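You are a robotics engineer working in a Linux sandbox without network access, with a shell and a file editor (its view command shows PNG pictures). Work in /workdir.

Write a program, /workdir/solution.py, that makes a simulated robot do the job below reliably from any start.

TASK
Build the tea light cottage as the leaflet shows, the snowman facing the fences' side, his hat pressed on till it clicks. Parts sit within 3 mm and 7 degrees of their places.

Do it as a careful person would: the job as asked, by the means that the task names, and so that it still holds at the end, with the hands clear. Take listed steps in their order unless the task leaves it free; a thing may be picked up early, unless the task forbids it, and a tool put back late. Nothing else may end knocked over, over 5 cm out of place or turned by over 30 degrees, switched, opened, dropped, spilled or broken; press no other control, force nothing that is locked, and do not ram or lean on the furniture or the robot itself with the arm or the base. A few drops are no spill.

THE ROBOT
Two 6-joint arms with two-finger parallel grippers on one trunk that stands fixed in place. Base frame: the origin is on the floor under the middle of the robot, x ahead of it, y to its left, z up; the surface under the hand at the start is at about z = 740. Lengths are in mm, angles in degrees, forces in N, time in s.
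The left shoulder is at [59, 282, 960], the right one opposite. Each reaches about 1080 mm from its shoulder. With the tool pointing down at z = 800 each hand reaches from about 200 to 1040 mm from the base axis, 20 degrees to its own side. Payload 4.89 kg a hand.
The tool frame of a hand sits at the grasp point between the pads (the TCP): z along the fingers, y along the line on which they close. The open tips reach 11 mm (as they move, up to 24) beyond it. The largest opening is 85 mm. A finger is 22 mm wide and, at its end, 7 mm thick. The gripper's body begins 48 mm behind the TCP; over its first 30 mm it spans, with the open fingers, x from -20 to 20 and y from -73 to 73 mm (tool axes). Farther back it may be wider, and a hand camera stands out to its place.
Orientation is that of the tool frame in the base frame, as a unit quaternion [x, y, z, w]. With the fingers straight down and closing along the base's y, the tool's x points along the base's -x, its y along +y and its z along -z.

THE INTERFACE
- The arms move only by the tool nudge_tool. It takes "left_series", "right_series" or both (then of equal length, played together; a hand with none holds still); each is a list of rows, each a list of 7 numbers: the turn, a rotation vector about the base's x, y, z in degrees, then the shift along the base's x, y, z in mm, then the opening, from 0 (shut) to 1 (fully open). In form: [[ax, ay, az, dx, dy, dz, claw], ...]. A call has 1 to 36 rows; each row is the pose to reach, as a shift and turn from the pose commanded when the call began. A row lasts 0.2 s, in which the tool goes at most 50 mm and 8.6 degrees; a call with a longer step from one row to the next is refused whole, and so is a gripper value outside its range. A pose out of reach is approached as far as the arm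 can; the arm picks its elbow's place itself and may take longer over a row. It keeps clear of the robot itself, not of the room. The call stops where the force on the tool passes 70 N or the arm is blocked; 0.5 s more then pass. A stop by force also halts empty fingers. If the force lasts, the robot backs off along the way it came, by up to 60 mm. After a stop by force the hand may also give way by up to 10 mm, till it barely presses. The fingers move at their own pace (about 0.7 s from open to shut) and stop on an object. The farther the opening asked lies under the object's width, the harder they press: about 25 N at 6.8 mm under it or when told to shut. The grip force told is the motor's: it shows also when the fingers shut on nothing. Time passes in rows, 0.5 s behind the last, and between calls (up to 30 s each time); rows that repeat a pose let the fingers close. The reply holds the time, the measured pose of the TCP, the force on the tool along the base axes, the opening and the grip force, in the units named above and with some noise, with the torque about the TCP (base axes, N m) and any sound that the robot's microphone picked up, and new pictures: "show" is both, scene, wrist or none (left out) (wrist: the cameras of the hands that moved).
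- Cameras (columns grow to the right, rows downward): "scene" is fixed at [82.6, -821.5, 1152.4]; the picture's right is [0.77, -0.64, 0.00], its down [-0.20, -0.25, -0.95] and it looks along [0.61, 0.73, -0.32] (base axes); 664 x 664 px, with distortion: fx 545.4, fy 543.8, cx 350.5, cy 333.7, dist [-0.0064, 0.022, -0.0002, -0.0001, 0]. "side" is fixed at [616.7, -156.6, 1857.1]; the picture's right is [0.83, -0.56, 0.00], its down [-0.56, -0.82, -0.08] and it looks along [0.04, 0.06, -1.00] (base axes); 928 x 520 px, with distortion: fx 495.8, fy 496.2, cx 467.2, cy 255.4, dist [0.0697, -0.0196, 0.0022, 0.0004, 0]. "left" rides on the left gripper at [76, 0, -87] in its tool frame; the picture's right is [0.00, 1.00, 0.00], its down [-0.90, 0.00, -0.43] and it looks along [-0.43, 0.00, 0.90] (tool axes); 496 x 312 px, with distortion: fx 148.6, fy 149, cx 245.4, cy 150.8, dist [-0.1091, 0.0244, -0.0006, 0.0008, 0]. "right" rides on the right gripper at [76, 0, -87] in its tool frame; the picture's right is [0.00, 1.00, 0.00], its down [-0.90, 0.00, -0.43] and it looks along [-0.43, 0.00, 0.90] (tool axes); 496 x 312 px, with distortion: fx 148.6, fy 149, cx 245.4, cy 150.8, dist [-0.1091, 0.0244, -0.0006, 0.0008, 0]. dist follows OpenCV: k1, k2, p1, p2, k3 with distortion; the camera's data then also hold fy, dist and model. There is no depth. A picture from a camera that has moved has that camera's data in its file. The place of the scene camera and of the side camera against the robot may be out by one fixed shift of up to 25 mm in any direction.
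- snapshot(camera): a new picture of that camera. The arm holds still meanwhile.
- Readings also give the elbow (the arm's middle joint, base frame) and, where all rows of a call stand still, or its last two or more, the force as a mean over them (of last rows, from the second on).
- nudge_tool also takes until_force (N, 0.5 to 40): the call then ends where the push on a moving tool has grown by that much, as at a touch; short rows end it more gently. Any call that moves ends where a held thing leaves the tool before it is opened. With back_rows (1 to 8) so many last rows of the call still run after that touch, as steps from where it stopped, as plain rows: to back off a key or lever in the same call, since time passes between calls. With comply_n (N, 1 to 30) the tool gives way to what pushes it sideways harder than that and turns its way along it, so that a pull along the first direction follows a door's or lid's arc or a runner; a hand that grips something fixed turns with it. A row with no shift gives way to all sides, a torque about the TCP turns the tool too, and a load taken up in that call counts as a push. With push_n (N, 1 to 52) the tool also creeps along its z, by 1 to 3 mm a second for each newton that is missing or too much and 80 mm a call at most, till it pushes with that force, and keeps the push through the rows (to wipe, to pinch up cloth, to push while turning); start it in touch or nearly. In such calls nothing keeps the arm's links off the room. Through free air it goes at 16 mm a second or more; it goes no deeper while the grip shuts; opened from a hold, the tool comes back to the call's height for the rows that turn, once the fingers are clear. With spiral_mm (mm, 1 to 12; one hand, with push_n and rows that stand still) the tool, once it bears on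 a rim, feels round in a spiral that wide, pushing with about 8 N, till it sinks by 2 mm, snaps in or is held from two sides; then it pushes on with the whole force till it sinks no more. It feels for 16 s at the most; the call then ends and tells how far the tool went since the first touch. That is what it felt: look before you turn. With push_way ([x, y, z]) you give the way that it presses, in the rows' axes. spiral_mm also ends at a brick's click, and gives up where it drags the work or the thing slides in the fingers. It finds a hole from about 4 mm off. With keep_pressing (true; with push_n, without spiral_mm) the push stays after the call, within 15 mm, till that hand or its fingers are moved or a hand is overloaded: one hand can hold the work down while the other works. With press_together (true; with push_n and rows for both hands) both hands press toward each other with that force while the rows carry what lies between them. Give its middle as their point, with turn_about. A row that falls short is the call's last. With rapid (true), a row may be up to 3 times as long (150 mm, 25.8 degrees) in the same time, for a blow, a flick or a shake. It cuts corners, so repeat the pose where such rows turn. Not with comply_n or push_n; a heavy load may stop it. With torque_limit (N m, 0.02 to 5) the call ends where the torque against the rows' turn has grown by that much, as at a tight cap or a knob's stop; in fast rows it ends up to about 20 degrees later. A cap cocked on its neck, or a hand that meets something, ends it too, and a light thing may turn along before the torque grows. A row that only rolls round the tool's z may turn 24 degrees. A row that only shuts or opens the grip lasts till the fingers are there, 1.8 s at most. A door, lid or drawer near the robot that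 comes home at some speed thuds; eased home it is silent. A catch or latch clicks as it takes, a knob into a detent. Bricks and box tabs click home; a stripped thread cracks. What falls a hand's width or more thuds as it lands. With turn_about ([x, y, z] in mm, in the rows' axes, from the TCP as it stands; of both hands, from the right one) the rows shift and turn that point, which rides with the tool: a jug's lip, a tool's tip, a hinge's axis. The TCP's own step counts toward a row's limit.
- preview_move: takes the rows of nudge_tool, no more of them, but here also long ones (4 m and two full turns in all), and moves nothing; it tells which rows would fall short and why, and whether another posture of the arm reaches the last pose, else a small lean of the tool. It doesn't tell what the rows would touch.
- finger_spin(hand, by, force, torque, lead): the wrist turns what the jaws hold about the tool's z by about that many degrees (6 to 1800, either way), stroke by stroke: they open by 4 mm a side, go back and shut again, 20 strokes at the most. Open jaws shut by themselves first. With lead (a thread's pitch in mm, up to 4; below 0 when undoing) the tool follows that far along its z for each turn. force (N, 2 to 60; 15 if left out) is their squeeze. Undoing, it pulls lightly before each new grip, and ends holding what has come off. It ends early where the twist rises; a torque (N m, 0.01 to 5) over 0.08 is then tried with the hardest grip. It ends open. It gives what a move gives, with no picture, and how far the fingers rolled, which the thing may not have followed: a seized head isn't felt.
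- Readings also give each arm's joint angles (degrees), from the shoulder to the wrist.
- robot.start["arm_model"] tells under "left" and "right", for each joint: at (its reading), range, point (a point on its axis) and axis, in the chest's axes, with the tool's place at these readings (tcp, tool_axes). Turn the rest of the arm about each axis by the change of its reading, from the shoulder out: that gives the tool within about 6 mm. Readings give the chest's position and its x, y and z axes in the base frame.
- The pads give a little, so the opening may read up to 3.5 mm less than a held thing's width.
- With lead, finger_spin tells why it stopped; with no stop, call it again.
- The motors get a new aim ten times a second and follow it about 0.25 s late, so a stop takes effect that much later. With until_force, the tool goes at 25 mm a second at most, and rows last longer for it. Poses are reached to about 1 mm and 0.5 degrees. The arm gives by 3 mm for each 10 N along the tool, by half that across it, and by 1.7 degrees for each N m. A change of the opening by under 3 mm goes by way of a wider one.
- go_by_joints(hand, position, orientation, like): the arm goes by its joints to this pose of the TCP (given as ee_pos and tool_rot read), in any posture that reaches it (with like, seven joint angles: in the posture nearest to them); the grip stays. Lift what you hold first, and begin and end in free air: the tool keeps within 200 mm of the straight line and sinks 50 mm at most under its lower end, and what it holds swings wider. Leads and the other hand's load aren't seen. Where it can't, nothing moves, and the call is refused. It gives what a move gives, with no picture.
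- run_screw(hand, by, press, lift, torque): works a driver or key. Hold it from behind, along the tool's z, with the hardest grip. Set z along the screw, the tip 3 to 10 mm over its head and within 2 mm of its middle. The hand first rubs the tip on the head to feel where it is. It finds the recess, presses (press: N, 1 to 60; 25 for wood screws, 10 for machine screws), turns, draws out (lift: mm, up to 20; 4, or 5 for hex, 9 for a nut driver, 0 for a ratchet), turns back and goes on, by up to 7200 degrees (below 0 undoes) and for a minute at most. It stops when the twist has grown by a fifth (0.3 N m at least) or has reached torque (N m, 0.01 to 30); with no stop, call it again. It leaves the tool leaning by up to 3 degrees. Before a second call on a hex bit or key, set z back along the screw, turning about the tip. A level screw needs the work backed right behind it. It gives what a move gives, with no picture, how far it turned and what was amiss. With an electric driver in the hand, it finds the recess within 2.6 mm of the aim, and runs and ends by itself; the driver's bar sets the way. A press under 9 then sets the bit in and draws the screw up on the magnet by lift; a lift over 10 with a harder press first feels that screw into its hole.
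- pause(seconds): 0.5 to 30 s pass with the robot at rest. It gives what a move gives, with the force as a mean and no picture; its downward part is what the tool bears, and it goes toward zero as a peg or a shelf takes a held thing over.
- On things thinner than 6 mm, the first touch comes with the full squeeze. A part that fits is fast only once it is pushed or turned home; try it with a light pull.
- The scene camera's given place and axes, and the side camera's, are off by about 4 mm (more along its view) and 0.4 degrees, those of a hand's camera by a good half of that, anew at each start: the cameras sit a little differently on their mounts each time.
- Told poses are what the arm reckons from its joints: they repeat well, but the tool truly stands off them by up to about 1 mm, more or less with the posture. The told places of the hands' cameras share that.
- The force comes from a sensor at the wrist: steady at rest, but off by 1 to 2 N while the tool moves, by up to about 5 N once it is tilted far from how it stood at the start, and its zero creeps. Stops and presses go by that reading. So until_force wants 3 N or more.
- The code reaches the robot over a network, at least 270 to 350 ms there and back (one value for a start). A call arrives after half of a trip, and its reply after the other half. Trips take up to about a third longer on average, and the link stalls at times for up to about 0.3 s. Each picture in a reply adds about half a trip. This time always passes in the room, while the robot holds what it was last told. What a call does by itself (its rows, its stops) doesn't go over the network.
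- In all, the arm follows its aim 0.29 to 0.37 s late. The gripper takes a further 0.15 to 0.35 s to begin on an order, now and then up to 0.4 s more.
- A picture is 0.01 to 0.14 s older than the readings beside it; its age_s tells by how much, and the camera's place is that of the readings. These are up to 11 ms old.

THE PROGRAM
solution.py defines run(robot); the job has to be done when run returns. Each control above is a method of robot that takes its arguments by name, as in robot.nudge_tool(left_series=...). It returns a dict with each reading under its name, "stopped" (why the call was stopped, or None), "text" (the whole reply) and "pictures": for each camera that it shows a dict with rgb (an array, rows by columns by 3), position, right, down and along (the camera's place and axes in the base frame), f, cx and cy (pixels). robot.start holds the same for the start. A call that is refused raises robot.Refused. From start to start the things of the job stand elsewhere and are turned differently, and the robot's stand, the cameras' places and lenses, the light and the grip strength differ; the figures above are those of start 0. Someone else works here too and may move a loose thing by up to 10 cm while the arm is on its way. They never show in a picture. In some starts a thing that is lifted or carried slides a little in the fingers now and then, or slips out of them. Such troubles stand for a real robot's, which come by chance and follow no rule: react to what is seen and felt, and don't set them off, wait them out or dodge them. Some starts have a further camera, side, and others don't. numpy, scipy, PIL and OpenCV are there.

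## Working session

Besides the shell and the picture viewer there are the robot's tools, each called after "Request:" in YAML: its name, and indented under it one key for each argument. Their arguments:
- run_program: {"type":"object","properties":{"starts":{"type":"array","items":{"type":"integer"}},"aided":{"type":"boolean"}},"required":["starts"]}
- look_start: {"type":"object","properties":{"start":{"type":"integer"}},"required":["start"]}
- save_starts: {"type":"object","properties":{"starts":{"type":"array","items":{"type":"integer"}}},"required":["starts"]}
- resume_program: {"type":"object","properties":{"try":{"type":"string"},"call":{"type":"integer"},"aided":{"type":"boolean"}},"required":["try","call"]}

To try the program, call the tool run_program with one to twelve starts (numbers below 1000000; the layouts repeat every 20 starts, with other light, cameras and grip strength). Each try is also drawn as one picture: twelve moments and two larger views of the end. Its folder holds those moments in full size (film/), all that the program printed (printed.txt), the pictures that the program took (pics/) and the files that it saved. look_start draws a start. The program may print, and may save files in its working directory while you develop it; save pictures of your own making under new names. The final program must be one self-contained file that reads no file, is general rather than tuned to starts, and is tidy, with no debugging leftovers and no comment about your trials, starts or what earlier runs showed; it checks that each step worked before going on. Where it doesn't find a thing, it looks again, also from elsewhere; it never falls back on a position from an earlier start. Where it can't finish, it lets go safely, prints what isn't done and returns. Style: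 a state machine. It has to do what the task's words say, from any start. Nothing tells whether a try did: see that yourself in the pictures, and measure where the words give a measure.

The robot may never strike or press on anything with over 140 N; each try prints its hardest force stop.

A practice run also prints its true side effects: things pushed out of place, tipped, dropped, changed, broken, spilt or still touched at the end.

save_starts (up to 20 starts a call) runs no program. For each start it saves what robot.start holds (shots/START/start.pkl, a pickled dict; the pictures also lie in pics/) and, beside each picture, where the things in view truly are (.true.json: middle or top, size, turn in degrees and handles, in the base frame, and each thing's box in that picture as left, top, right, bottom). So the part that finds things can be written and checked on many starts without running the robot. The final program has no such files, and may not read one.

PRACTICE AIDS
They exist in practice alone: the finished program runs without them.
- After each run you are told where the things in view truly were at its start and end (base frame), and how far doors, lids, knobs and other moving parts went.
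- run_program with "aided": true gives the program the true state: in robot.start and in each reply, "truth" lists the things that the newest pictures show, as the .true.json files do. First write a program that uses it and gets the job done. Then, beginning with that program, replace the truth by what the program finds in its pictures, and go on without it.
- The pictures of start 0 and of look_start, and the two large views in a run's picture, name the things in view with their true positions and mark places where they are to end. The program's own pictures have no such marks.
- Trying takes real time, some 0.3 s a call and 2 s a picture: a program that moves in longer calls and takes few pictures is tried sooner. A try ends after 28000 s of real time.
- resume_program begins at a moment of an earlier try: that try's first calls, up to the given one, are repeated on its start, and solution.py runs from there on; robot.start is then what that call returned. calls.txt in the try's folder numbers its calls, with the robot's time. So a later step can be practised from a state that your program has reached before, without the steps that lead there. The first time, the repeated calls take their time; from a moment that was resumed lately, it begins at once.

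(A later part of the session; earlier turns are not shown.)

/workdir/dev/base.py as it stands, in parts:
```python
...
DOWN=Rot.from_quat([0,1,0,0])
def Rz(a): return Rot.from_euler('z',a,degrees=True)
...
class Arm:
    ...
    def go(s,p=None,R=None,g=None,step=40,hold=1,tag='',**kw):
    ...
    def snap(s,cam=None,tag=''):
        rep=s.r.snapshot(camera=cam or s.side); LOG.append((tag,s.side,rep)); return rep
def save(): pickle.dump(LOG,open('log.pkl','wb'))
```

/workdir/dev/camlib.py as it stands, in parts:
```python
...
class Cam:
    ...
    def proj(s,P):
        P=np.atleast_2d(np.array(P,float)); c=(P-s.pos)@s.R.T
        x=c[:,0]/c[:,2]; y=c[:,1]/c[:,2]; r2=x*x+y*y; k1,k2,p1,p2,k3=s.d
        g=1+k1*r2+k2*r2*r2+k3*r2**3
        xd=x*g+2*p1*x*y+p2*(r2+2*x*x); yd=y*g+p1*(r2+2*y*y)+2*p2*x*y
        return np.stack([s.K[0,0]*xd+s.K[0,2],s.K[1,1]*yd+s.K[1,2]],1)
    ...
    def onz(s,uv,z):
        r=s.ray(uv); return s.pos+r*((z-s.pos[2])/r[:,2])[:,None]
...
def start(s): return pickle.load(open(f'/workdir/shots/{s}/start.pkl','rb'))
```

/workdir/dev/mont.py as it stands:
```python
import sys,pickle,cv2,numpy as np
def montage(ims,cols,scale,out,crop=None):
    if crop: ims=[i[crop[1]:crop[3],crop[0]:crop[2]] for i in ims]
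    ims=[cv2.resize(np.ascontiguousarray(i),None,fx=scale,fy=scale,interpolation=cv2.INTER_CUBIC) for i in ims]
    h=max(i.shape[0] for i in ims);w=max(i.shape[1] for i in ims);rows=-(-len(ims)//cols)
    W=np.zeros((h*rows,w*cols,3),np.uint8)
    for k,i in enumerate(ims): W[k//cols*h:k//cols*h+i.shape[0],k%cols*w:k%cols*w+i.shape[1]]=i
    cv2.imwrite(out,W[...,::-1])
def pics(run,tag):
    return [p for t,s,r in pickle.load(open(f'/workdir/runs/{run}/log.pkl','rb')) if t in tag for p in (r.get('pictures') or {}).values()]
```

View /workdir/pics/a.png

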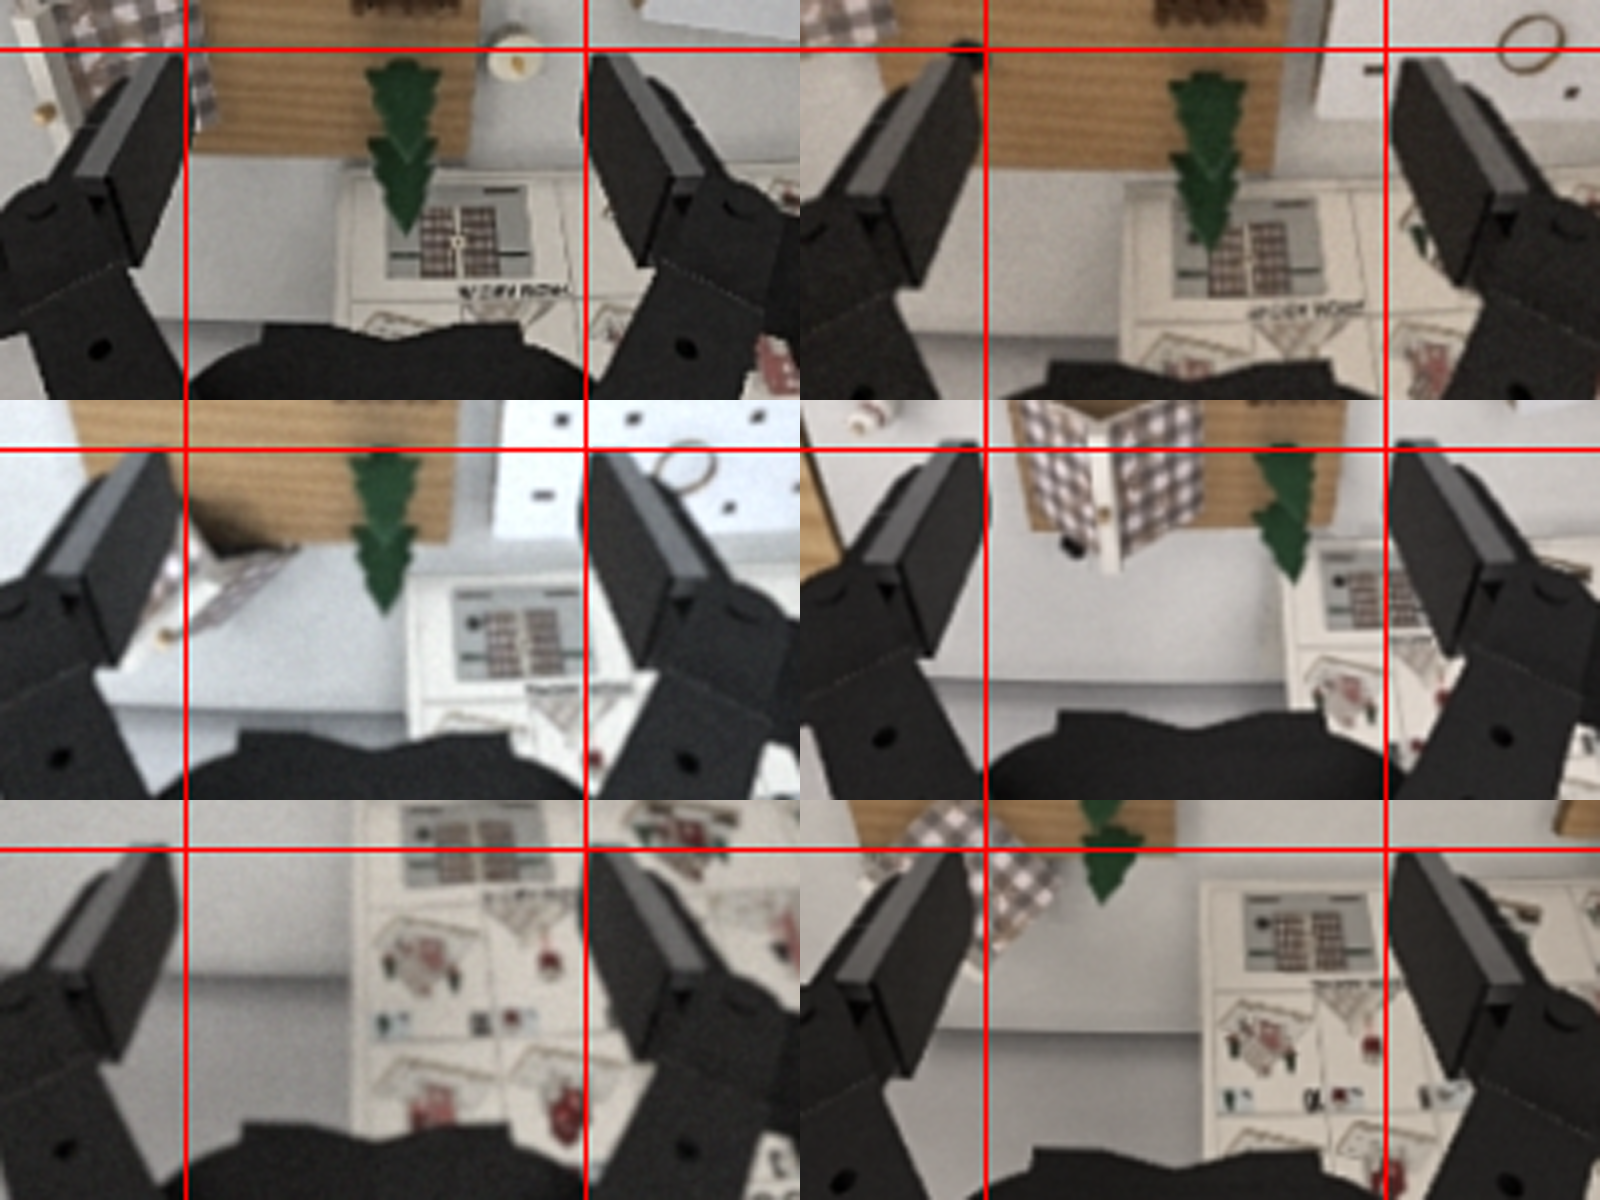

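View /workdir/pics/b.png

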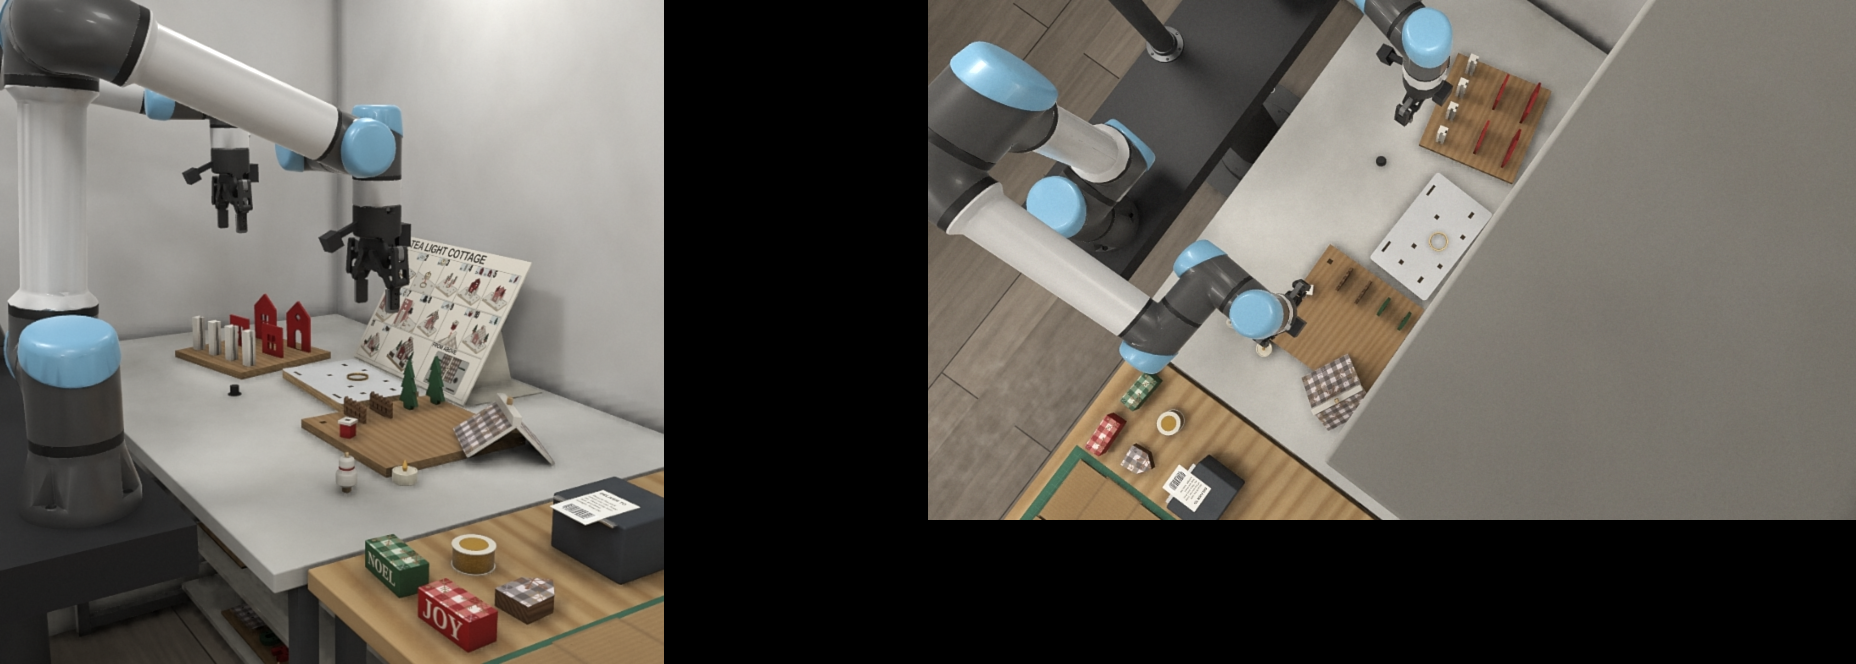

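```bash
cd /workdir/dev; python3 -c "
from camlib import *
from mont import *
d=start(7);a=Cam(d['pictures']['scene']);b=Cam(d['pictures']['side']);r=Cam(d['pictures']['right'])
montage([a.rgb,cv2.resize(r.rgb,None,fx=2,fy=2)],2,1,'../pics/b.png')
"
```

```text
(no output)
```

View /workdir/pics/b.png

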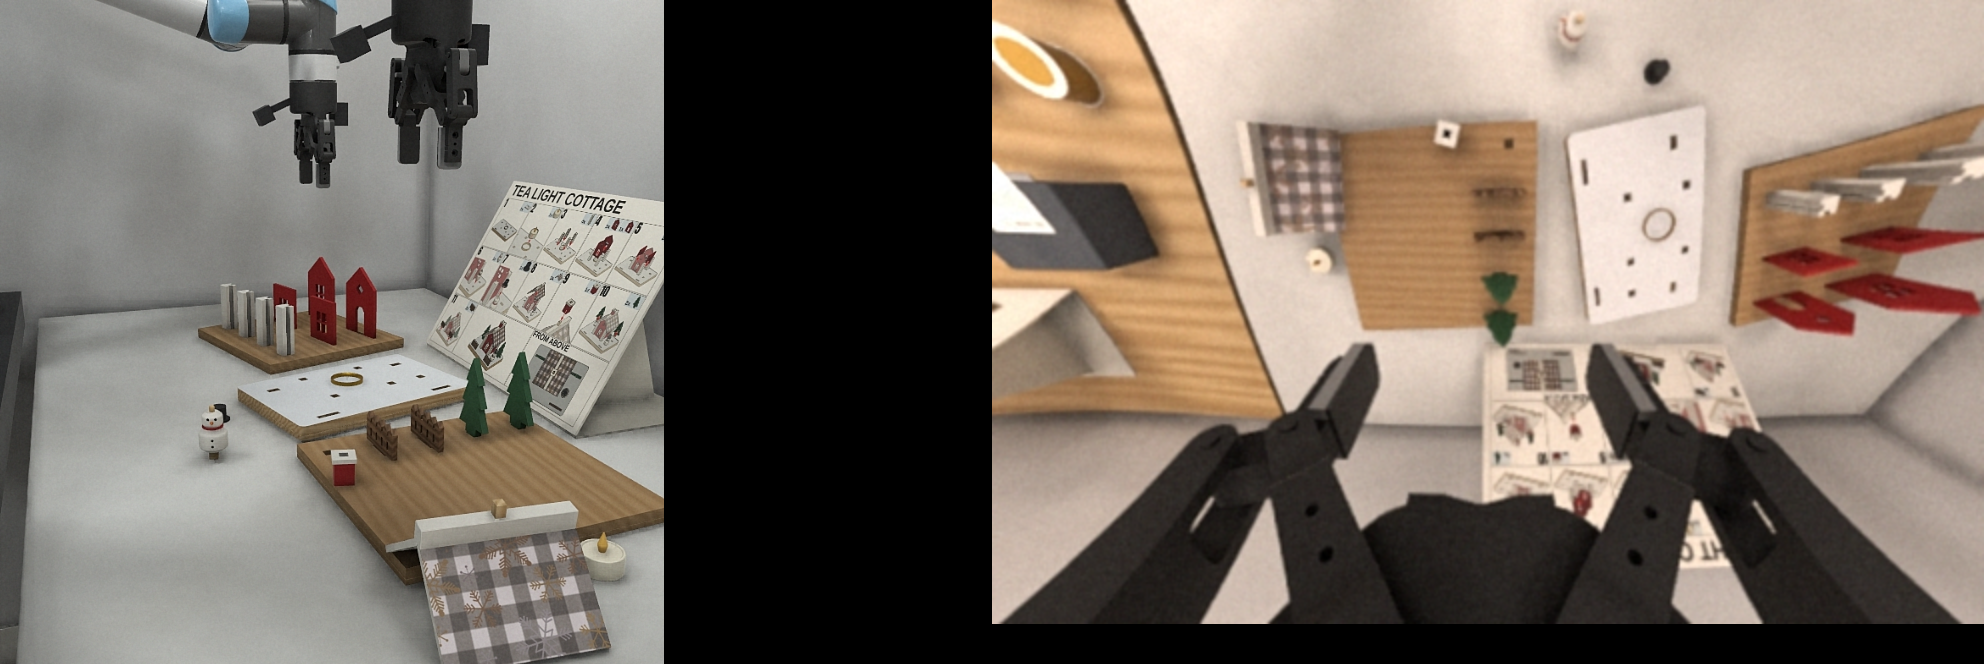

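```bash
cd /workdir/dev; cat > e2.py <<'E'
def run(robot):
    R=Arm(robot,'right'); L=Arm(robot,'left')
    T=robot.start['truth']
    sc=Cam(robot.start['pictures']['scene'])
    def find(n,key=lambda t:t['centre'][1]): return min((t for t in T if n in t['name']),key=key)
    L.go([400,550,1050])
    r0=Cam(robot.start['pictures']['right'])
    def norm(a,m=180): return (a+m/2)%m-m/2
    def job(tag,xy,z,yaw,below,op=0.45,dist=230,Rg=None,g=0.0,views=(0,90)):
        Rg=Rg or Rz(yaw)*DOWN
        p=np.array([*xy,z])
        R.go([*xy,1000],Rg,op,tag='over'); R.go(p+[0,0,40],Rg); R.go(p,Rg,step=20,tag='at')
        R.go(p,Rg,g,hold=5,tag='grip')
        R.go(p+[0,0,60],Rg,step=10,tag=tag+'_hand',show='wrist')
        R.go([*xy,1020],Rg)
        for v in views:
            # tool x along the camera's right at v=0
            M=Rot.from_matrix(np.array([-sc.R[0],sc.R[2],sc.R[1]]).T)*Rz(v)
            c=sc.pos+sc.R[2]*dist-sc.R[1]*below
            R.go(c,M,tag='show'); R.snap('scene',tag)
        R.go([*xy,1020],Rg); R.go(p+[0,0,25],Rg); R.go(p+[0,0,20],Rg)
        R.go(p+[0,0,-1],Rg,step=4,until_force=8,tag='back')
        R.go(g=op,hold=4); R.go(R.p+[0,0,150],step=25)
    R.go(g=0.0,hold=5); 
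    M=Rot.from_matrix(np.array([-sc.R[0],sc.R[2],sc.R[1]]).T)
    for g,v in((0.0,0),(0.0,90),(0.25,90),(0.5,90),(1.0,90)):
        R.go(sc.pos+sc.R[2]*230+sc.R[1]*20,M*Rz(v),g,hold=4,tag='emptyw',show='wrist'); R.snap('scene','empty')
    t=find('post'); job('post',t['centre'][:2],838,norm(t['yaw'],90),40)
    t=find('side wall'); job('wall',t['centre'][:2],830,norm(t['yaw']),40,op=0.3)
    t=find('door'); job('door',t['centre'][:2],870,norm(t['yaw']),60,op=0.3)
    t=find('window'); job('window',t['centre'][:2],870,norm(t['yaw']),60,op=0.3,views=(0,))
    t=find('fence',lambda t:t['centre'][0]); job('fence',t['centre'][:2],799,norm(t['yaw']),30,op=0.3)
    t=find('fir',lambda t:t['centre'][0]); job('fir',t['centre'][:2],845,norm(t['yaw']),50,op=0.3)
    t=find('chimney'); job('chimney',t['centre'][:2],792,norm(t['yaw'],90),20,op=0.5,dist=170)
    for name,px,z in(('snow',(289.5,14),775),('hat',(332.5,35.5),749)):
        c=r0.onz(px,z)[0]
        R.go([c[0]+76,c[1],950],DOWN,1.0)
        k=Cam(R.go([c[0]+76,c[1],840],DOWN,1.0,show='wrist',tag='look')['pictures']['right'])
        u=k.proj(c)[0].astype(int); im=k.rgb.astype(float); m=np.zeros(im.shape[:2],bool); m[u[1]-25:u[1]+25,u[0]-25:u[0]+25]=1
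        m&=(im.sum(2)<200) if name=='hat' else (im[...,0]>im[...,1]*1.3)
        ys,xs=np.nonzero(m); c=k.onz((np.median(xs),np.median(ys)),750 if name=='hat' else 795)[0]; print(name,c)
        job(name,c[:2],772 if name=='hat' else 783,0,15,op=0.7,dist=170)
    t=find('roof'); 
    job('roof',t['centre'][:2],840,norm(t['yaw']+90),40,op=0.6,dist=300)
    save()
E
cat camlib.py base.py e2.py > ../solution.py
```

```text
(no output)
```

Request:
run_program:
  starts: [7]
  aided: true

```text
start 7: the program crashed; ended at 170 s after 72 calls; force stops 0; side effects: none; picture: runs/005_start7/film.png
truly, at the start (base frame, mm): cottage plinth middle [592.0, -39.0, 752.0], turned 14.0 degrees; battery tea light middle [640.0, -493.0, 757.0], turned 180.0 degrees; grooved corner post middle [497.0, 323.0, 789.0], turned -75.0 degrees; grooved corner post middle [513.0, 263.0, 789.0], turned -75.0 degrees; grooved corner post middle [529.0, 203.0, 789.0], turned -75.0 degrees; grooved corner post middle [545.0, 143.0, 789.0], turned -75.0 degrees; door gable middle [696.0, 218.0, 807.0], turned -75.0 degrees; window gable middle [665.0, 334.0, 807.0], turned -75.0 degrees; cottage side wall middle [624.0, 199.0, 785.0], turned -75.0 degrees; standing fir middle [722.0, -229.0, 796.0], turned -88.0 degrees; picket fence middle [602.0, -234.0, 768.0], turned -88.0 degrees; cottage side wall middle [593.0, 315.0, 785.0], turned -75.0 degrees; standing fir middle [662.0, -232.0, 796.0], turned -88.0 degrees; picket fence middle [547.0, -237.0, 768.0], turned -88.0 degrees; gingham roof middle [526.0, -511.0, 791.0], turned 84.0 degrees; red chimney middle [483.0, -295.0, 770.0], turned 75.0 degrees
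truly, at the end (base frame, mm): cottage plinth middle [592.0, -39.0, 752.0], turned 14.0 degrees; battery tea light middle [640.0, -493.0, 757.0], turned 180.0 degrees; grooved corner post middle [497.0, 323.0, 789.0], turned -75.0 degrees; grooved corner post middle [513.0, 263.0, 789.0], turned -75.0 degrees; grooved corner post middle [529.0, 203.0, 789.0], turned -75.0 degrees; grooved corner post middle [546.0, 144.0, 789.0], turned -75.0 degrees; door gable middle [696.0, 218.0, 807.0], turned -75.0 degrees; window gable middle [665.0, 334.0, 807.0], turned -75.0 degrees; cottage side wall middle [624.0, 198.0, 785.0], turned -75.0 degrees; standing fir middle [722.0, -229.0, 796.0], turned -88.0 degrees; picket fence middle [602.0, -234.0, 768.0], turned -88.0 degrees; cottage side wall middle [593.0, 315.0, 785.0], turned -75.0 degrees; standing fir middle [662.0, -232.0, 796.0], turned -88.0 degrees; picket fence middle [547.0, -237.0, 768.0], turned -88.0 degrees; gingham roof middle [526.0, -511.0, 791.0], turned 84.0 degrees; red chimney middle [483.0, -295.0, 770.0], turned 75.0 degrees
.4] [ 1.32 -0.72 -0.14] F [-0.3 -1.2  0. ] w 0.0 19.0 None ['right hand out of reach, approached as far as the arm can: row 1 (row 1: joint 3 at its end (1 is at the shoulder); short by 32.0 mm and 0.0 degrees)', 'the left forearm leant on something, up to 12 N', 'stops so far: 1']
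show t 160.5 right [ 336.3 -752.1 1096.2] err [ 0.2 -0.4 -1.2] [ 0.29 -0.4  -0.17] F [-0.2  0.5 -0.7] w 0.0 18.6 None ['the left forearm leant on something, up to 18 N', 'stops so far: 1']
 t 167.4 right [ 630.5  221.  1027.6] err [ -34.5 -113.     7.6] [-0.83  1.36  5.52] F [-0.1 -0.4 -0.4] w 0.0 18.5 None ['right hand out of reach, approached as far as the arm can: row 27 (row 27: joint 3 at its end (1 is at the shoulder); short by 40.0 mm and 2.0 degrees)', 'the left forearm leant on something, up to 14 N', 'stops so far: 1']
 t 168.6 right [ 631.1  227.5 1018.9] err [ -33.9 -106.5  123.9] [-0.68  0.81  5.52] F [ 0.  -0.5  0.1] w 0.0 18.5 None ['right hand out of reach, approached as far as the arm can: row 1 (row 1: joint 3 at its end (1 is at the shoulder); short by 24.0 mm and 1.0 degrees)', 'the left forearm leant on something, up to 14 N', 'stops so far: 1']
 t 169.7 right [ 632.5  233.4 1009.2] err [ -32.5 -100.6  119.2] [-0.59  0.74  4.95] F [-0.9 -0.7 -0.5] w 0.0 18.1 None ['right hand out of reach, approached as far as the arm can: row 1 (row 1: joint 3 at its end (1 is at the shoulder); short by 23.0 mm and 1.0 degrees)', 'the left forearm leant on something, up to 12 N', 'stops so far: 1']
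Traceback (most recent call last):
  File "solution.py", line 85, in run
    t=find('window'); job('window',t['centre'][:2],870,norm(t['yaw']),60,op=0.3,views=(0,))
                      ~~~^^^^^^^^^^^^^^^^^^^^^^^^^^^^^^^^^^^^^^^^^^^^^^^^^^^^^^^^^^^^^^^^^^
  File "solution.py", line 76, in job
    R.go(p+[0,0,-1],Rg,step=4,until_force=8,tag='back')
    ~~~~^^^^^^^^^^^^^^^^^^^^^^^^^^^^^^^^^^^^^^^^^^^^^^^
  File "solution.py", line 46, in go
    rep=s.r.nudge_tool(**{s.side+'_series':[[float(x) for x in r] for r in rows]},**kw)
Refused: the rows must be a list of 1 to 36 entries
```

```bash
cd /workdir; cut -c1-260 runs/005_start7/printed.txt | sed "s/'the left forearm leant.*//" | head -48; ls runs/005_start7/pics | grep png
```

```text
 t 2.5 left [ 469.2  464.7 1036.9] err [ 69.2 -85.3 -13.1] [-0.46 -0.46 -0.34] F [0.2 0.  0. ] w 85.3 0.0 stopped in row 9 (left hand): the arm was blocked; the commanded pose is now the measured one [
 t 5.4 right [ 584.7 -254.6 1070.1] err [-0.7 -0.3  0.4] [ 0.11 -0.11  0.  ] F [-0.3 -0.3  0. ] w 0.0 18.4 None [
emptyw t 10.1 right [ 328.8 -770.9 1019.5] err [ 0.2  1.  -0.9] [0.13 0.   0.02] F [ 0.6  0.6 -0.6] w 0.0 18.5 None [
emptyw t 14.8 right [ 328.9 -772.5 1020.3] err [ 0.3 -0.6 -0.1] [0.26 0.26 0.19] F [ 0.   0.7 -0.4] w 0.0 18.6 None [
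emptyw t 17.4 right [ 329.  -771.9 1020.8] err [0.4 0.  0.4] [ 0.09 -0.2  -0.32] F [-0.1  0.5 -0.4] w 20.8 0.0 None [
emptyw t 20.0 right [ 327.8 -771.8 1020.6] err [-0.8  0.1  0.2] [-0.37 -0.05  0.16] F [-0.4  0.4 -1.3] w 42.9 0.1 None [
emptyw t 22.5 right [ 328.9 -772.2 1020. ] err [ 0.3 -0.3 -0.4] [ 0.21 -0.06  0.23] F [-0.3  0.7 -0.4] w 85.3 0.0 None [
over t 29.1 right [ 544.8  143.6 1000.7] err [-0.2  0.6  0.7] [-0.07 -0.36 -0.41] F [-0.1  0.2 -0.3] w 38.0 0.1 None [
 t 31.0 right [545.1 142.5 878.3] err [ 0.1 -0.5  0.3] [0.1  0.13 0.06] F [ 0.1 -0.3 -0.2] w 38.0 0.1 None [
at t 32.7 right [545.6 143.5 837.4] err [ 0.6  0.5 -0.6] [0.1  0.13 0.06] F [-0.4 -0.4 -0.5] w 38.0 0.1 None [
grip t 34.9 right [544.5 142.7 838.1] err [-0.5 -0.3  0.1] [-0.34 -0.04  0.06] F [-0.3 -0.3  0.2] w 20.0 22.7 None [
post_hand t 37.4 right [545.1 143.4 897.8] err [ 0.1  0.4 -0.2] [ 0.04 -0.34  0.06] F [-0.1  0.2 -0.5] w 20.0 23.1 None [
 t 39.5 right [ 544.7  141.9 1020.4] err [-0.3 -1.1  0.4] [-0.04  0.34  0.06] F [ 0.1 -0.4 -1.1] w 20.0 22.5 None [
show t 45.6 right [ 333.8 -756.1 1077.8] err [-0.4  0.6 -0.4] [-0.04 -0.24 -0.31] F [-0.2  0.3 -0.6] w 20.0 22.8 None [
show t 49.6 right [ 334.5 -756.9 1078.2] err [ 0.3 -0.2  0. ] [ 0.11 -0.12  0.24] F [ 0.1  0.1 -0.2] w 20.0 22.6 None [
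 t 56.0 right [ 545.1  143.1 1020.3] err [0.1 0.1 0.3] [-0.11 -0.01  0.06] F [-0.6 -0.5 -0.1] w 20.0 23.2 None [
 t 57.9 right [545.5 143.  862.6] err [ 0.5  0.  -0.4] [-0.23 -0.03 -0.07] F [-0.4 -0.6  0.1] w 20.0 22.6 None [
 t 59.2 right [544.2 143.  858.7] err [-0.8  0.   0.7] [ 0.37 -0.18 -0.07] F [-0.1 -0.4  0.1] w 20.0 22.2 None [
back t 61.6 right [545.4 143.4 837.9] err [0.4 0.4 0.9] [-0.13  0.1  -0.07] F [-0.7 -1.2  3.7] w 20.0 23.4 None [
 t 63.9 right [545.3 143.1 836.9] err [-0.1 -0.3 -1. ] [ 0.01 -0.11  0.  ] F [-0.3 -0.7 -0.1] w 38.5 0.0 None [
 t 66.2 right [545.6 142.7 986.8] err [ 0.3 -0.4 -0.1] [0. 0. 0.] F [-0.4 -0.8 -0.3] w 38.5 0.1 None [
over t 69.8 right [ 623.8  199.4 1000. ] err [-0.2  0.4  0. ] [0.21 0.27 0.37] F [-0.6 -1.  -0.4] w 25.2 0.1 None [
 t 71.7 right [624.3 198.8 869.5] err [ 0.3 -0.2 -0.5] [-0.05 -0.25 -0.05] F [ 0.  -0.2  0.6] w 25.2 0.2 None [
at t 73.2 right [623.9 199.  830.5] err [-0.1  0.   0.5] [-0.05 -0.25 -0.05] F [-0.2 -0.9  0.1] w 25.2 0.1 None [
grip t 75.4 right [623.9 199.4 830. ] err [-0.1  0.4  0. ] [ 0.21  0.27 -0.05] F [ 0.  -0.2 -0.1] w 6.0 22.4 None [
wall_hand t 78.0 right [624.2 199.  890.1] err [0.2 0.  0.1] [-0.39 -0.13 -0.05] F [-0.6 -0.7 -0.7] w 6.0 22.7 None [
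 t 80.1 right [ 624.   198.4 1019.5] err [ 0.  -0.6 -0.5] [ 0.16  0.02 -0.05] F [-0.1 -0.9 -1.1] w 6.0 21.5 None [
show t 86.3 right [ 333.7 -755.9 1078.1] err [-0.5  0.8 -0.1] [-0.11  0.01 -0.22] F [-0.4 -0.6 -0.4] w 6.0 22.1 None [
show t 90.3 right [ 334.9 -756.8 1077.9] err [ 0.7 -0.1 -0.3] [-0.02  0.06  0.23] F [-1.   0.2 -0.7] w 6.0 21.7 None [
 t 97.2 right [ 623.8  198.6 1020. ] err [-0.2 -0.4  0. ] [ 0.05  0.25 -0.05] F [-0.3 -1.1 -0.6] w 6.0 21.9 None [
 t 99.3 right [623.5 199.2 855.4] err [-0.5  0.2  0.4] [ 0.18 -0.14 -0.21] F [-0.1 -0.5 -0.5] w 6.0 22.5 None [
 t 100.6 right [623.9 198.8 850.1] err [-0.1 -0.2  0.1] [ 0.18 -0.14  0.27] F [-0.6 -0.5 -0.4] w 6.0 22.1 None [
back t 102.9 right [624.3 199.2 830. ] err [0.3 0.2 1. ] [-0.27  0.21 -0.21] F [-0.8 -1.1  2.7] w 6.0 22.1 None [
 t 105.7 right [624.6 199.3 829.3] err [ 0.3  0.1 -0.7] [ 0.18 -0.14 -0.  ] F [-0.8 -0.1  0. ] w 26.0 0.0 None [
 t 108.0 right [624.2 199.1 979.4] err [-0.4 -0.2  0.1] [0. 0. 0.] F [ 0.1 -0.8  0. ] w 26.0 0.1 None [
over t 109.4 right [672.  210.8 992.6] err [-24.   -7.2  -7.4] [-0.07 -0.09  0.27] F [ 0.4 -0.9 -0.4] w 26.0 0.1 None ['right hand out of reach, approached as far as the arm can: row 2 (row 2: joint 3 at its end (1 is at the shoulder); short by 26.0 mm and 0.0
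 t 111.2 right [696.3 218.2 909.6] err [ 0.3  0.2 -0.4] [ 0.02 -0.16 -0.21] F [-0.5 -1.1 -0.3] w 26.0 0.0 None [
at t 112.7 right [695.4 217.8 870.7] err [-0.6 -0.2  0.7] [-0.07 -0.09  0.44] F [-1.  -0.4  0.1] w 26.0 0.0 None [
grip t 114.8 right [695.8 218.4 869.8] err [-0.2  0.4 -0.2] [ 0.    0.   -0.21] F [ 0.  -0.5  0.4] w 6.0 22.6 None [
door_hand t 117.5 right [695.2 216.8 929.8] err [-0.8 -1.2 -0.2] [ 0.09 -0.07 -0.21] F [ 0.1 -0.3 -1. ] w 6.0 21.9 None [
 t 118.8 right [695.3 216.8 929.8] err [ -0.7  -1.2 -90.2] [ 0.09 -0.07 -0.21] F [ 0.2 -0.2 -1.1] w 6.0 22.8 None ['right hand out of reach, approached as far as the arm can: row 1 (row 1: joint 3 at its end (1 is at the shoulder); short by 31.0 mm and 0.0 deg
show t 125.6 right [ 335.7 -751.8 1096.7] err [-0.4 -0.1 -0.7] [ 0.15  0.21 -0.15] F [-0.5  0.2 -0.8] w 6.0 22.1 None [
show t 129.6 right [ 337.  -752.3 1097.1] err [ 0.9 -0.6 -0.3] [0.2  0.37 0.34] F [-0.1  0.5 -1.4] w 6.0 22.4 None [
 t 136.3 right [ 682.6  183.8 1022.1] err [-13.4 -34.2   2.1] [-0.6  -0.41 -1.68] F [-0.6 -0.8 -0.3] w 6.0 21.9 None ['right hand out of reach, approached as far as the arm can: row 26 (row 26: joint 3 at its end (1 is at the shoulder); short by 37.0 mm and 1.
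 t 138.2 right [695.4 218.2 896.2] err [-0.6  0.2  1.2] [ 0.18 -0.14 -0.05] F [-0.5 -0.6 -0.4] w 6.0 22.1 None [
 t 139.6 right [696.3 218.2 889.7] err [ 0.3  0.2 -0.3] [-0.32 -0.04  0.53] F [ 0.1 -0.8 -0.2] w 6.0 22.0 None [
back t 141.9 right [696.1 217.7 870. ] err [ 0.1 -0.3  1. ] [ 0.18 -0.14 -0.05] F [-0.7 -0.2  1.7] w 6.0 22.7 None [
 t 144.2 right [696.4 217.8 869. ] err [ 0.3  0.1 -1. ] [ 0.26  0.52 -0.09] F [-0.9 -0.6 -0.1] w 26.0 0.0 None [
000_left.png
000_right.png
000_scene.png
000_side.png
004_right.png
005_scene.png
006_right.png
007_scene.png
008_right.png
009_scene.png
010_right.png
011_scene.png
012_right.png
013_scene.png
020_right.png
024_scene.png
026_scene.png
041_right.png
045_scene.png
047_scene.png
061_right.png
066_scene.png
068_scene.png
081_right.png
085_scene.png
```

View /workdir/runs/005_start7/film.png

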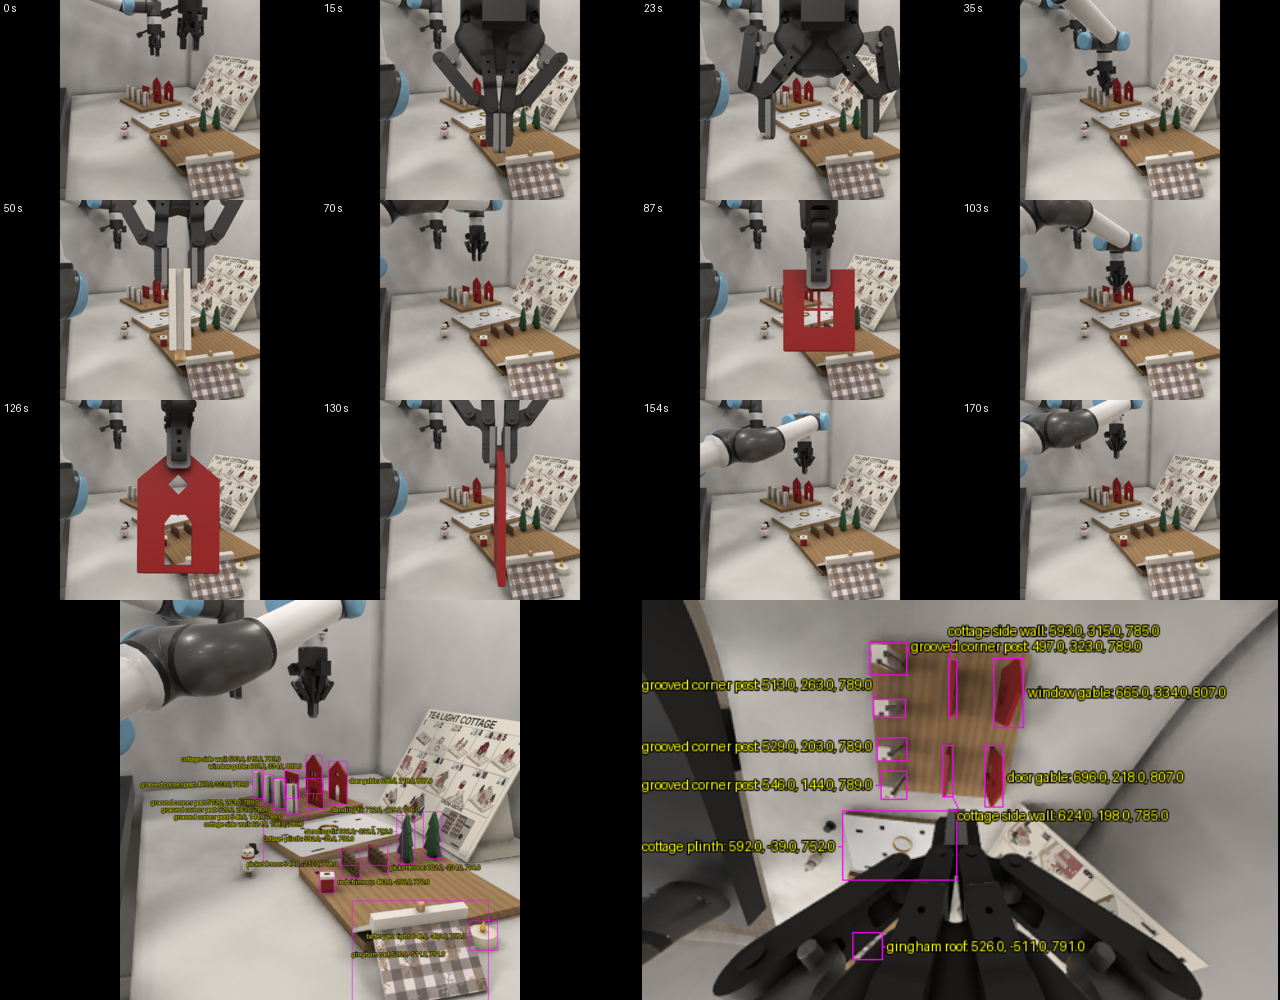

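```bash
cd /workdir/dev; python3 - <<'E'
s=open('e2.py').read()
s=s.replace("L.go([400,550,1050])","L.go([450,330,1050])")
a=s.index("    R.go(g=0.0,hold=5)");b=s.index("    t=find('fence'")
s=s[:a]+s[b:]
open('e3.py','w').write(s)
E
cat camlib.py base.py e3.py > ../solution.py
python3 -c "
from mont import *
from PIL import Image
L=lambda n:np.array(Image.open(f'../runs/005_start7/pics/{n}.png').convert('RGB'))
montage([L(f'{k:03d}_scene') for k in (5,7,24,26,45,66)],3,1,'../pics/a.png')
montage([L(f'{k:03d}_right') for k in (4,20,41,61)],2,3,'../pics/b.png',(120,70,370,270))
"
```

```text
(no output)
```

Request:
run_program:
  starts: [7]
  aided: true

```text
start 7: the program ran to its end; ended at 232 s after 101 calls; force stops 0; side effects: none; picture: runs/006_start7/film.png
truly, at the start (base frame, mm): cottage plinth middle [592.0, -39.0, 752.0], turned 14.0 degrees; battery tea light middle [640.0, -493.0, 757.0], turned 180.0 degrees; grooved corner post middle [497.0, 323.0, 789.0], turned -75.0 degrees; grooved corner post middle [513.0, 263.0, 789.0], turned -75.0 degrees; grooved corner post middle [529.0, 203.0, 789.0], turned -75.0 degrees; grooved corner post middle [545.0, 143.0, 789.0], turned -75.0 degrees; door gable middle [696.0, 218.0, 807.0], turned -75.0 degrees; window gable middle [665.0, 334.0, 807.0], turned -75.0 degrees; cottage side wall middle [624.0, 199.0, 785.0], turned -75.0 degrees; standing fir middle [722.0, -229.0, 796.0], turned -88.0 degrees; picket fence middle [602.0, -234.0, 768.0], turned -88.0 degrees; cottage side wall middle [593.0, 315.0, 785.0], turned -75.0 degrees; standing fir middle [662.0, -232.0, 796.0], turned -88.0 degrees; picket fence middle [547.0, -237.0, 768.0], turned -88.0 degrees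; gingham roof middle [526.0, -511.0, 791.0], turned 84.0 degrees; red chimney middle [483.0, -295.0, 770.0], turned 75.0 degrees
truly, at the end (base frame, mm): cottage plinth middle [592.0, -39.0, 752.0], turned 14.0 degrees; battery tea light middle [640.0, -493.0, 757.0], turned 180.0 degrees; grooved corner post middle [497.0, 323.0, 789.0], turned -75.0 degrees; grooved corner post middle [513.0, 263.0, 789.0], turned -75.0 degrees; grooved corner post middle [529.0, 203.0, 789.0], turned -75.0 degrees; grooved corner post middle [545.0, 143.0, 789.0], turned -75.0 degrees; door gable middle [696.0, 218.0, 807.0], turned -75.0 degrees; window gable middle [665.0, 334.0, 807.0], turned -75.0 degrees; cottage side wall middle [624.0, 199.0, 785.0], turned -75.0 degrees; standing fir middle [722.0, -229.0, 796.0], turned -88.0 degrees; picket fence middle [602.0, -234.0, 768.0], turned -88.0 degrees; cottage side wall middle [593.0, 315.0, 785.0], turned -75.0 degrees; standing fir middle [663.0, -231.0, 796.0], turned -88.0 degrees; picket fence middle [547.0, -237.0, 768.0], turned -88.0 degrees; gingham roof middle [526.0, -508.0, 791.0], turned 84.0 degrees; red chimney middle [483.0, -294.0, 770.0], turned 75.0 degrees
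0.7  0.3 -0.4] w 17.7 22.8 None []
show t 180.1 right [ 312.5 -817.2 1070.1] err [ 0.5  0.1 -0.2] [-0.19  0.08  0.14] F [-0.1  0.  -0.7] w 17.7 22.8 None []
 t 185.7 right [ 401.3  -48.9 1019.8] err [-0.3  0.1 -0.2] [ 0.    0.23 -0.11] F [-0.2 -0.8 -0.7] w 17.7 22.9 None []
 t 188.0 right [401.6 -48.8 797. ] err [-0.   0.2  0. ] [ 0.   -0.11 -0.11] F [-0.4 -1.   0.1] w 17.7 22.7 None []
 t 189.3 right [402.  -49.  791.9] err [ 0.4  0.  -0.1] [ 0.   -0.11 -0.11] F [-0.6 -0.7  0.2] w 17.7 22.5 None []
back t 191.6 right [401.7 -49.2 771.9] err [ 0.1 -0.2  0.9] [ 0.   -0.23 -0.23] F [-0.4 -1.   2.2] w 17.7 22.9 None []
 t 194.2 right [401.5 -49.2 771.2] err [-0.2  0.  -0.7] [0.12 0.57 0.  ] F [-0.7 -0.7 -0.7] w 60.1 0.1 None []
 t 196.5 right [401.7 -49.4 921.1] err [ 0.2 -0.2 -0.1] [0. 0. 0.] F [-0.6 -1.2 -0.5] w 60.1 0.0 None []
over t 200.2 right [ 525.4 -511.2 1000.1] err [-0.6 -0.2  0.1] [-0.13 -0.22  0.27] F [-0.1 -0.9 -0.7] w 51.2 0.0 None []
 t 202.2 right [ 525.9 -509.9  879.8] err [-0.1  1.1 -0.2] [-0.11  0.01 -0.19] F [-0.1 -1.  -0.1] w 51.2 0.0 None []
at t 203.7 right [ 525.8 -511.2  840. ] err [-0.2 -0.2  0. ] [-0.11  0.01  0.27] F [-0.5 -1.  -0.3] w 51.2 0.0 None []
grip t 205.9 right [ 526.6 -511.4  840.2] err [ 0.6 -0.4  0.2] [-0.12 -0.11 -0.07] F [ 0.2 -1.1 -0.1] w 14.3 22.7 None []
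roof_hand t 208.2 right [ 526.2 -511.3  899.8] err [ 0.2 -0.3 -0.2] [ 0.46  0.09 -0.07] F [-0.3 -1.1 -1.5] w 14.3 22.9 None []
 t 210.3 right [ 526.  -511.1 1020.1] err [ 0.  -0.1  0.1] [-0.11  0.12 -0.07] F [ 0.  -0.9 -1.8] w 14.3 22.6 None []
show t 212.8 right [ 357.2 -692.9 1059.3] err [-0.2  0.5  0. ] [0.03 0.05 0.24] F [-0.6  0.6 -1.4] w 14.3 22.5 None []
show t 216.8 right [ 357.3 -693.3 1059.3] err [-0.1  0.1  0. ] [ 0.05 -0.03  0.23] F [-0.5 -0.3 -1.3] w 14.3 22.7 None []
 t 221.2 right [ 526.4 -511.1 1020. ] err [ 0.4 -0.1  0. ] [-0.01 -0.23 -0.54] F [ 0.  -1.1 -2.2] w 14.3 23.0 None []
 t 223.1 right [ 525.8 -511.   865. ] err [-0.2  0.   0. ] [-0.13 -0.34  0.04] F [ 0.3 -0.6 -1.3] w 14.3 23.4 None []
 t 224.4 right [ 525.9 -511.   860.1] err [-0.1  0.   0.1] [0.01 0.23 0.04] F [-0.2 -0.3 -1.4] w 14.3 22.8 None []
back t 226.8 right [ 526.1 -511.2  840.4] err [ 0.1 -0.2  1.4] [ 0.11 -0.01  0.04] F [-0.9 -1.1  2.7] w 14.3 22.6 None []
 t 229.3 right [ 526.  -511.1  838.8] err [-0.1  0.1 -1.6] [-0.45  0.25  0.  ] F [-0.2 -0.7 -0.8] w 51.5 0.1 None []
 t 231.6 right [ 526.3 -511.   988.8] err [0.3 0.1 0. ] [0. 0. 0.] F [-1.  -0.5 -0.9] w 51.5 0.1 None []
```

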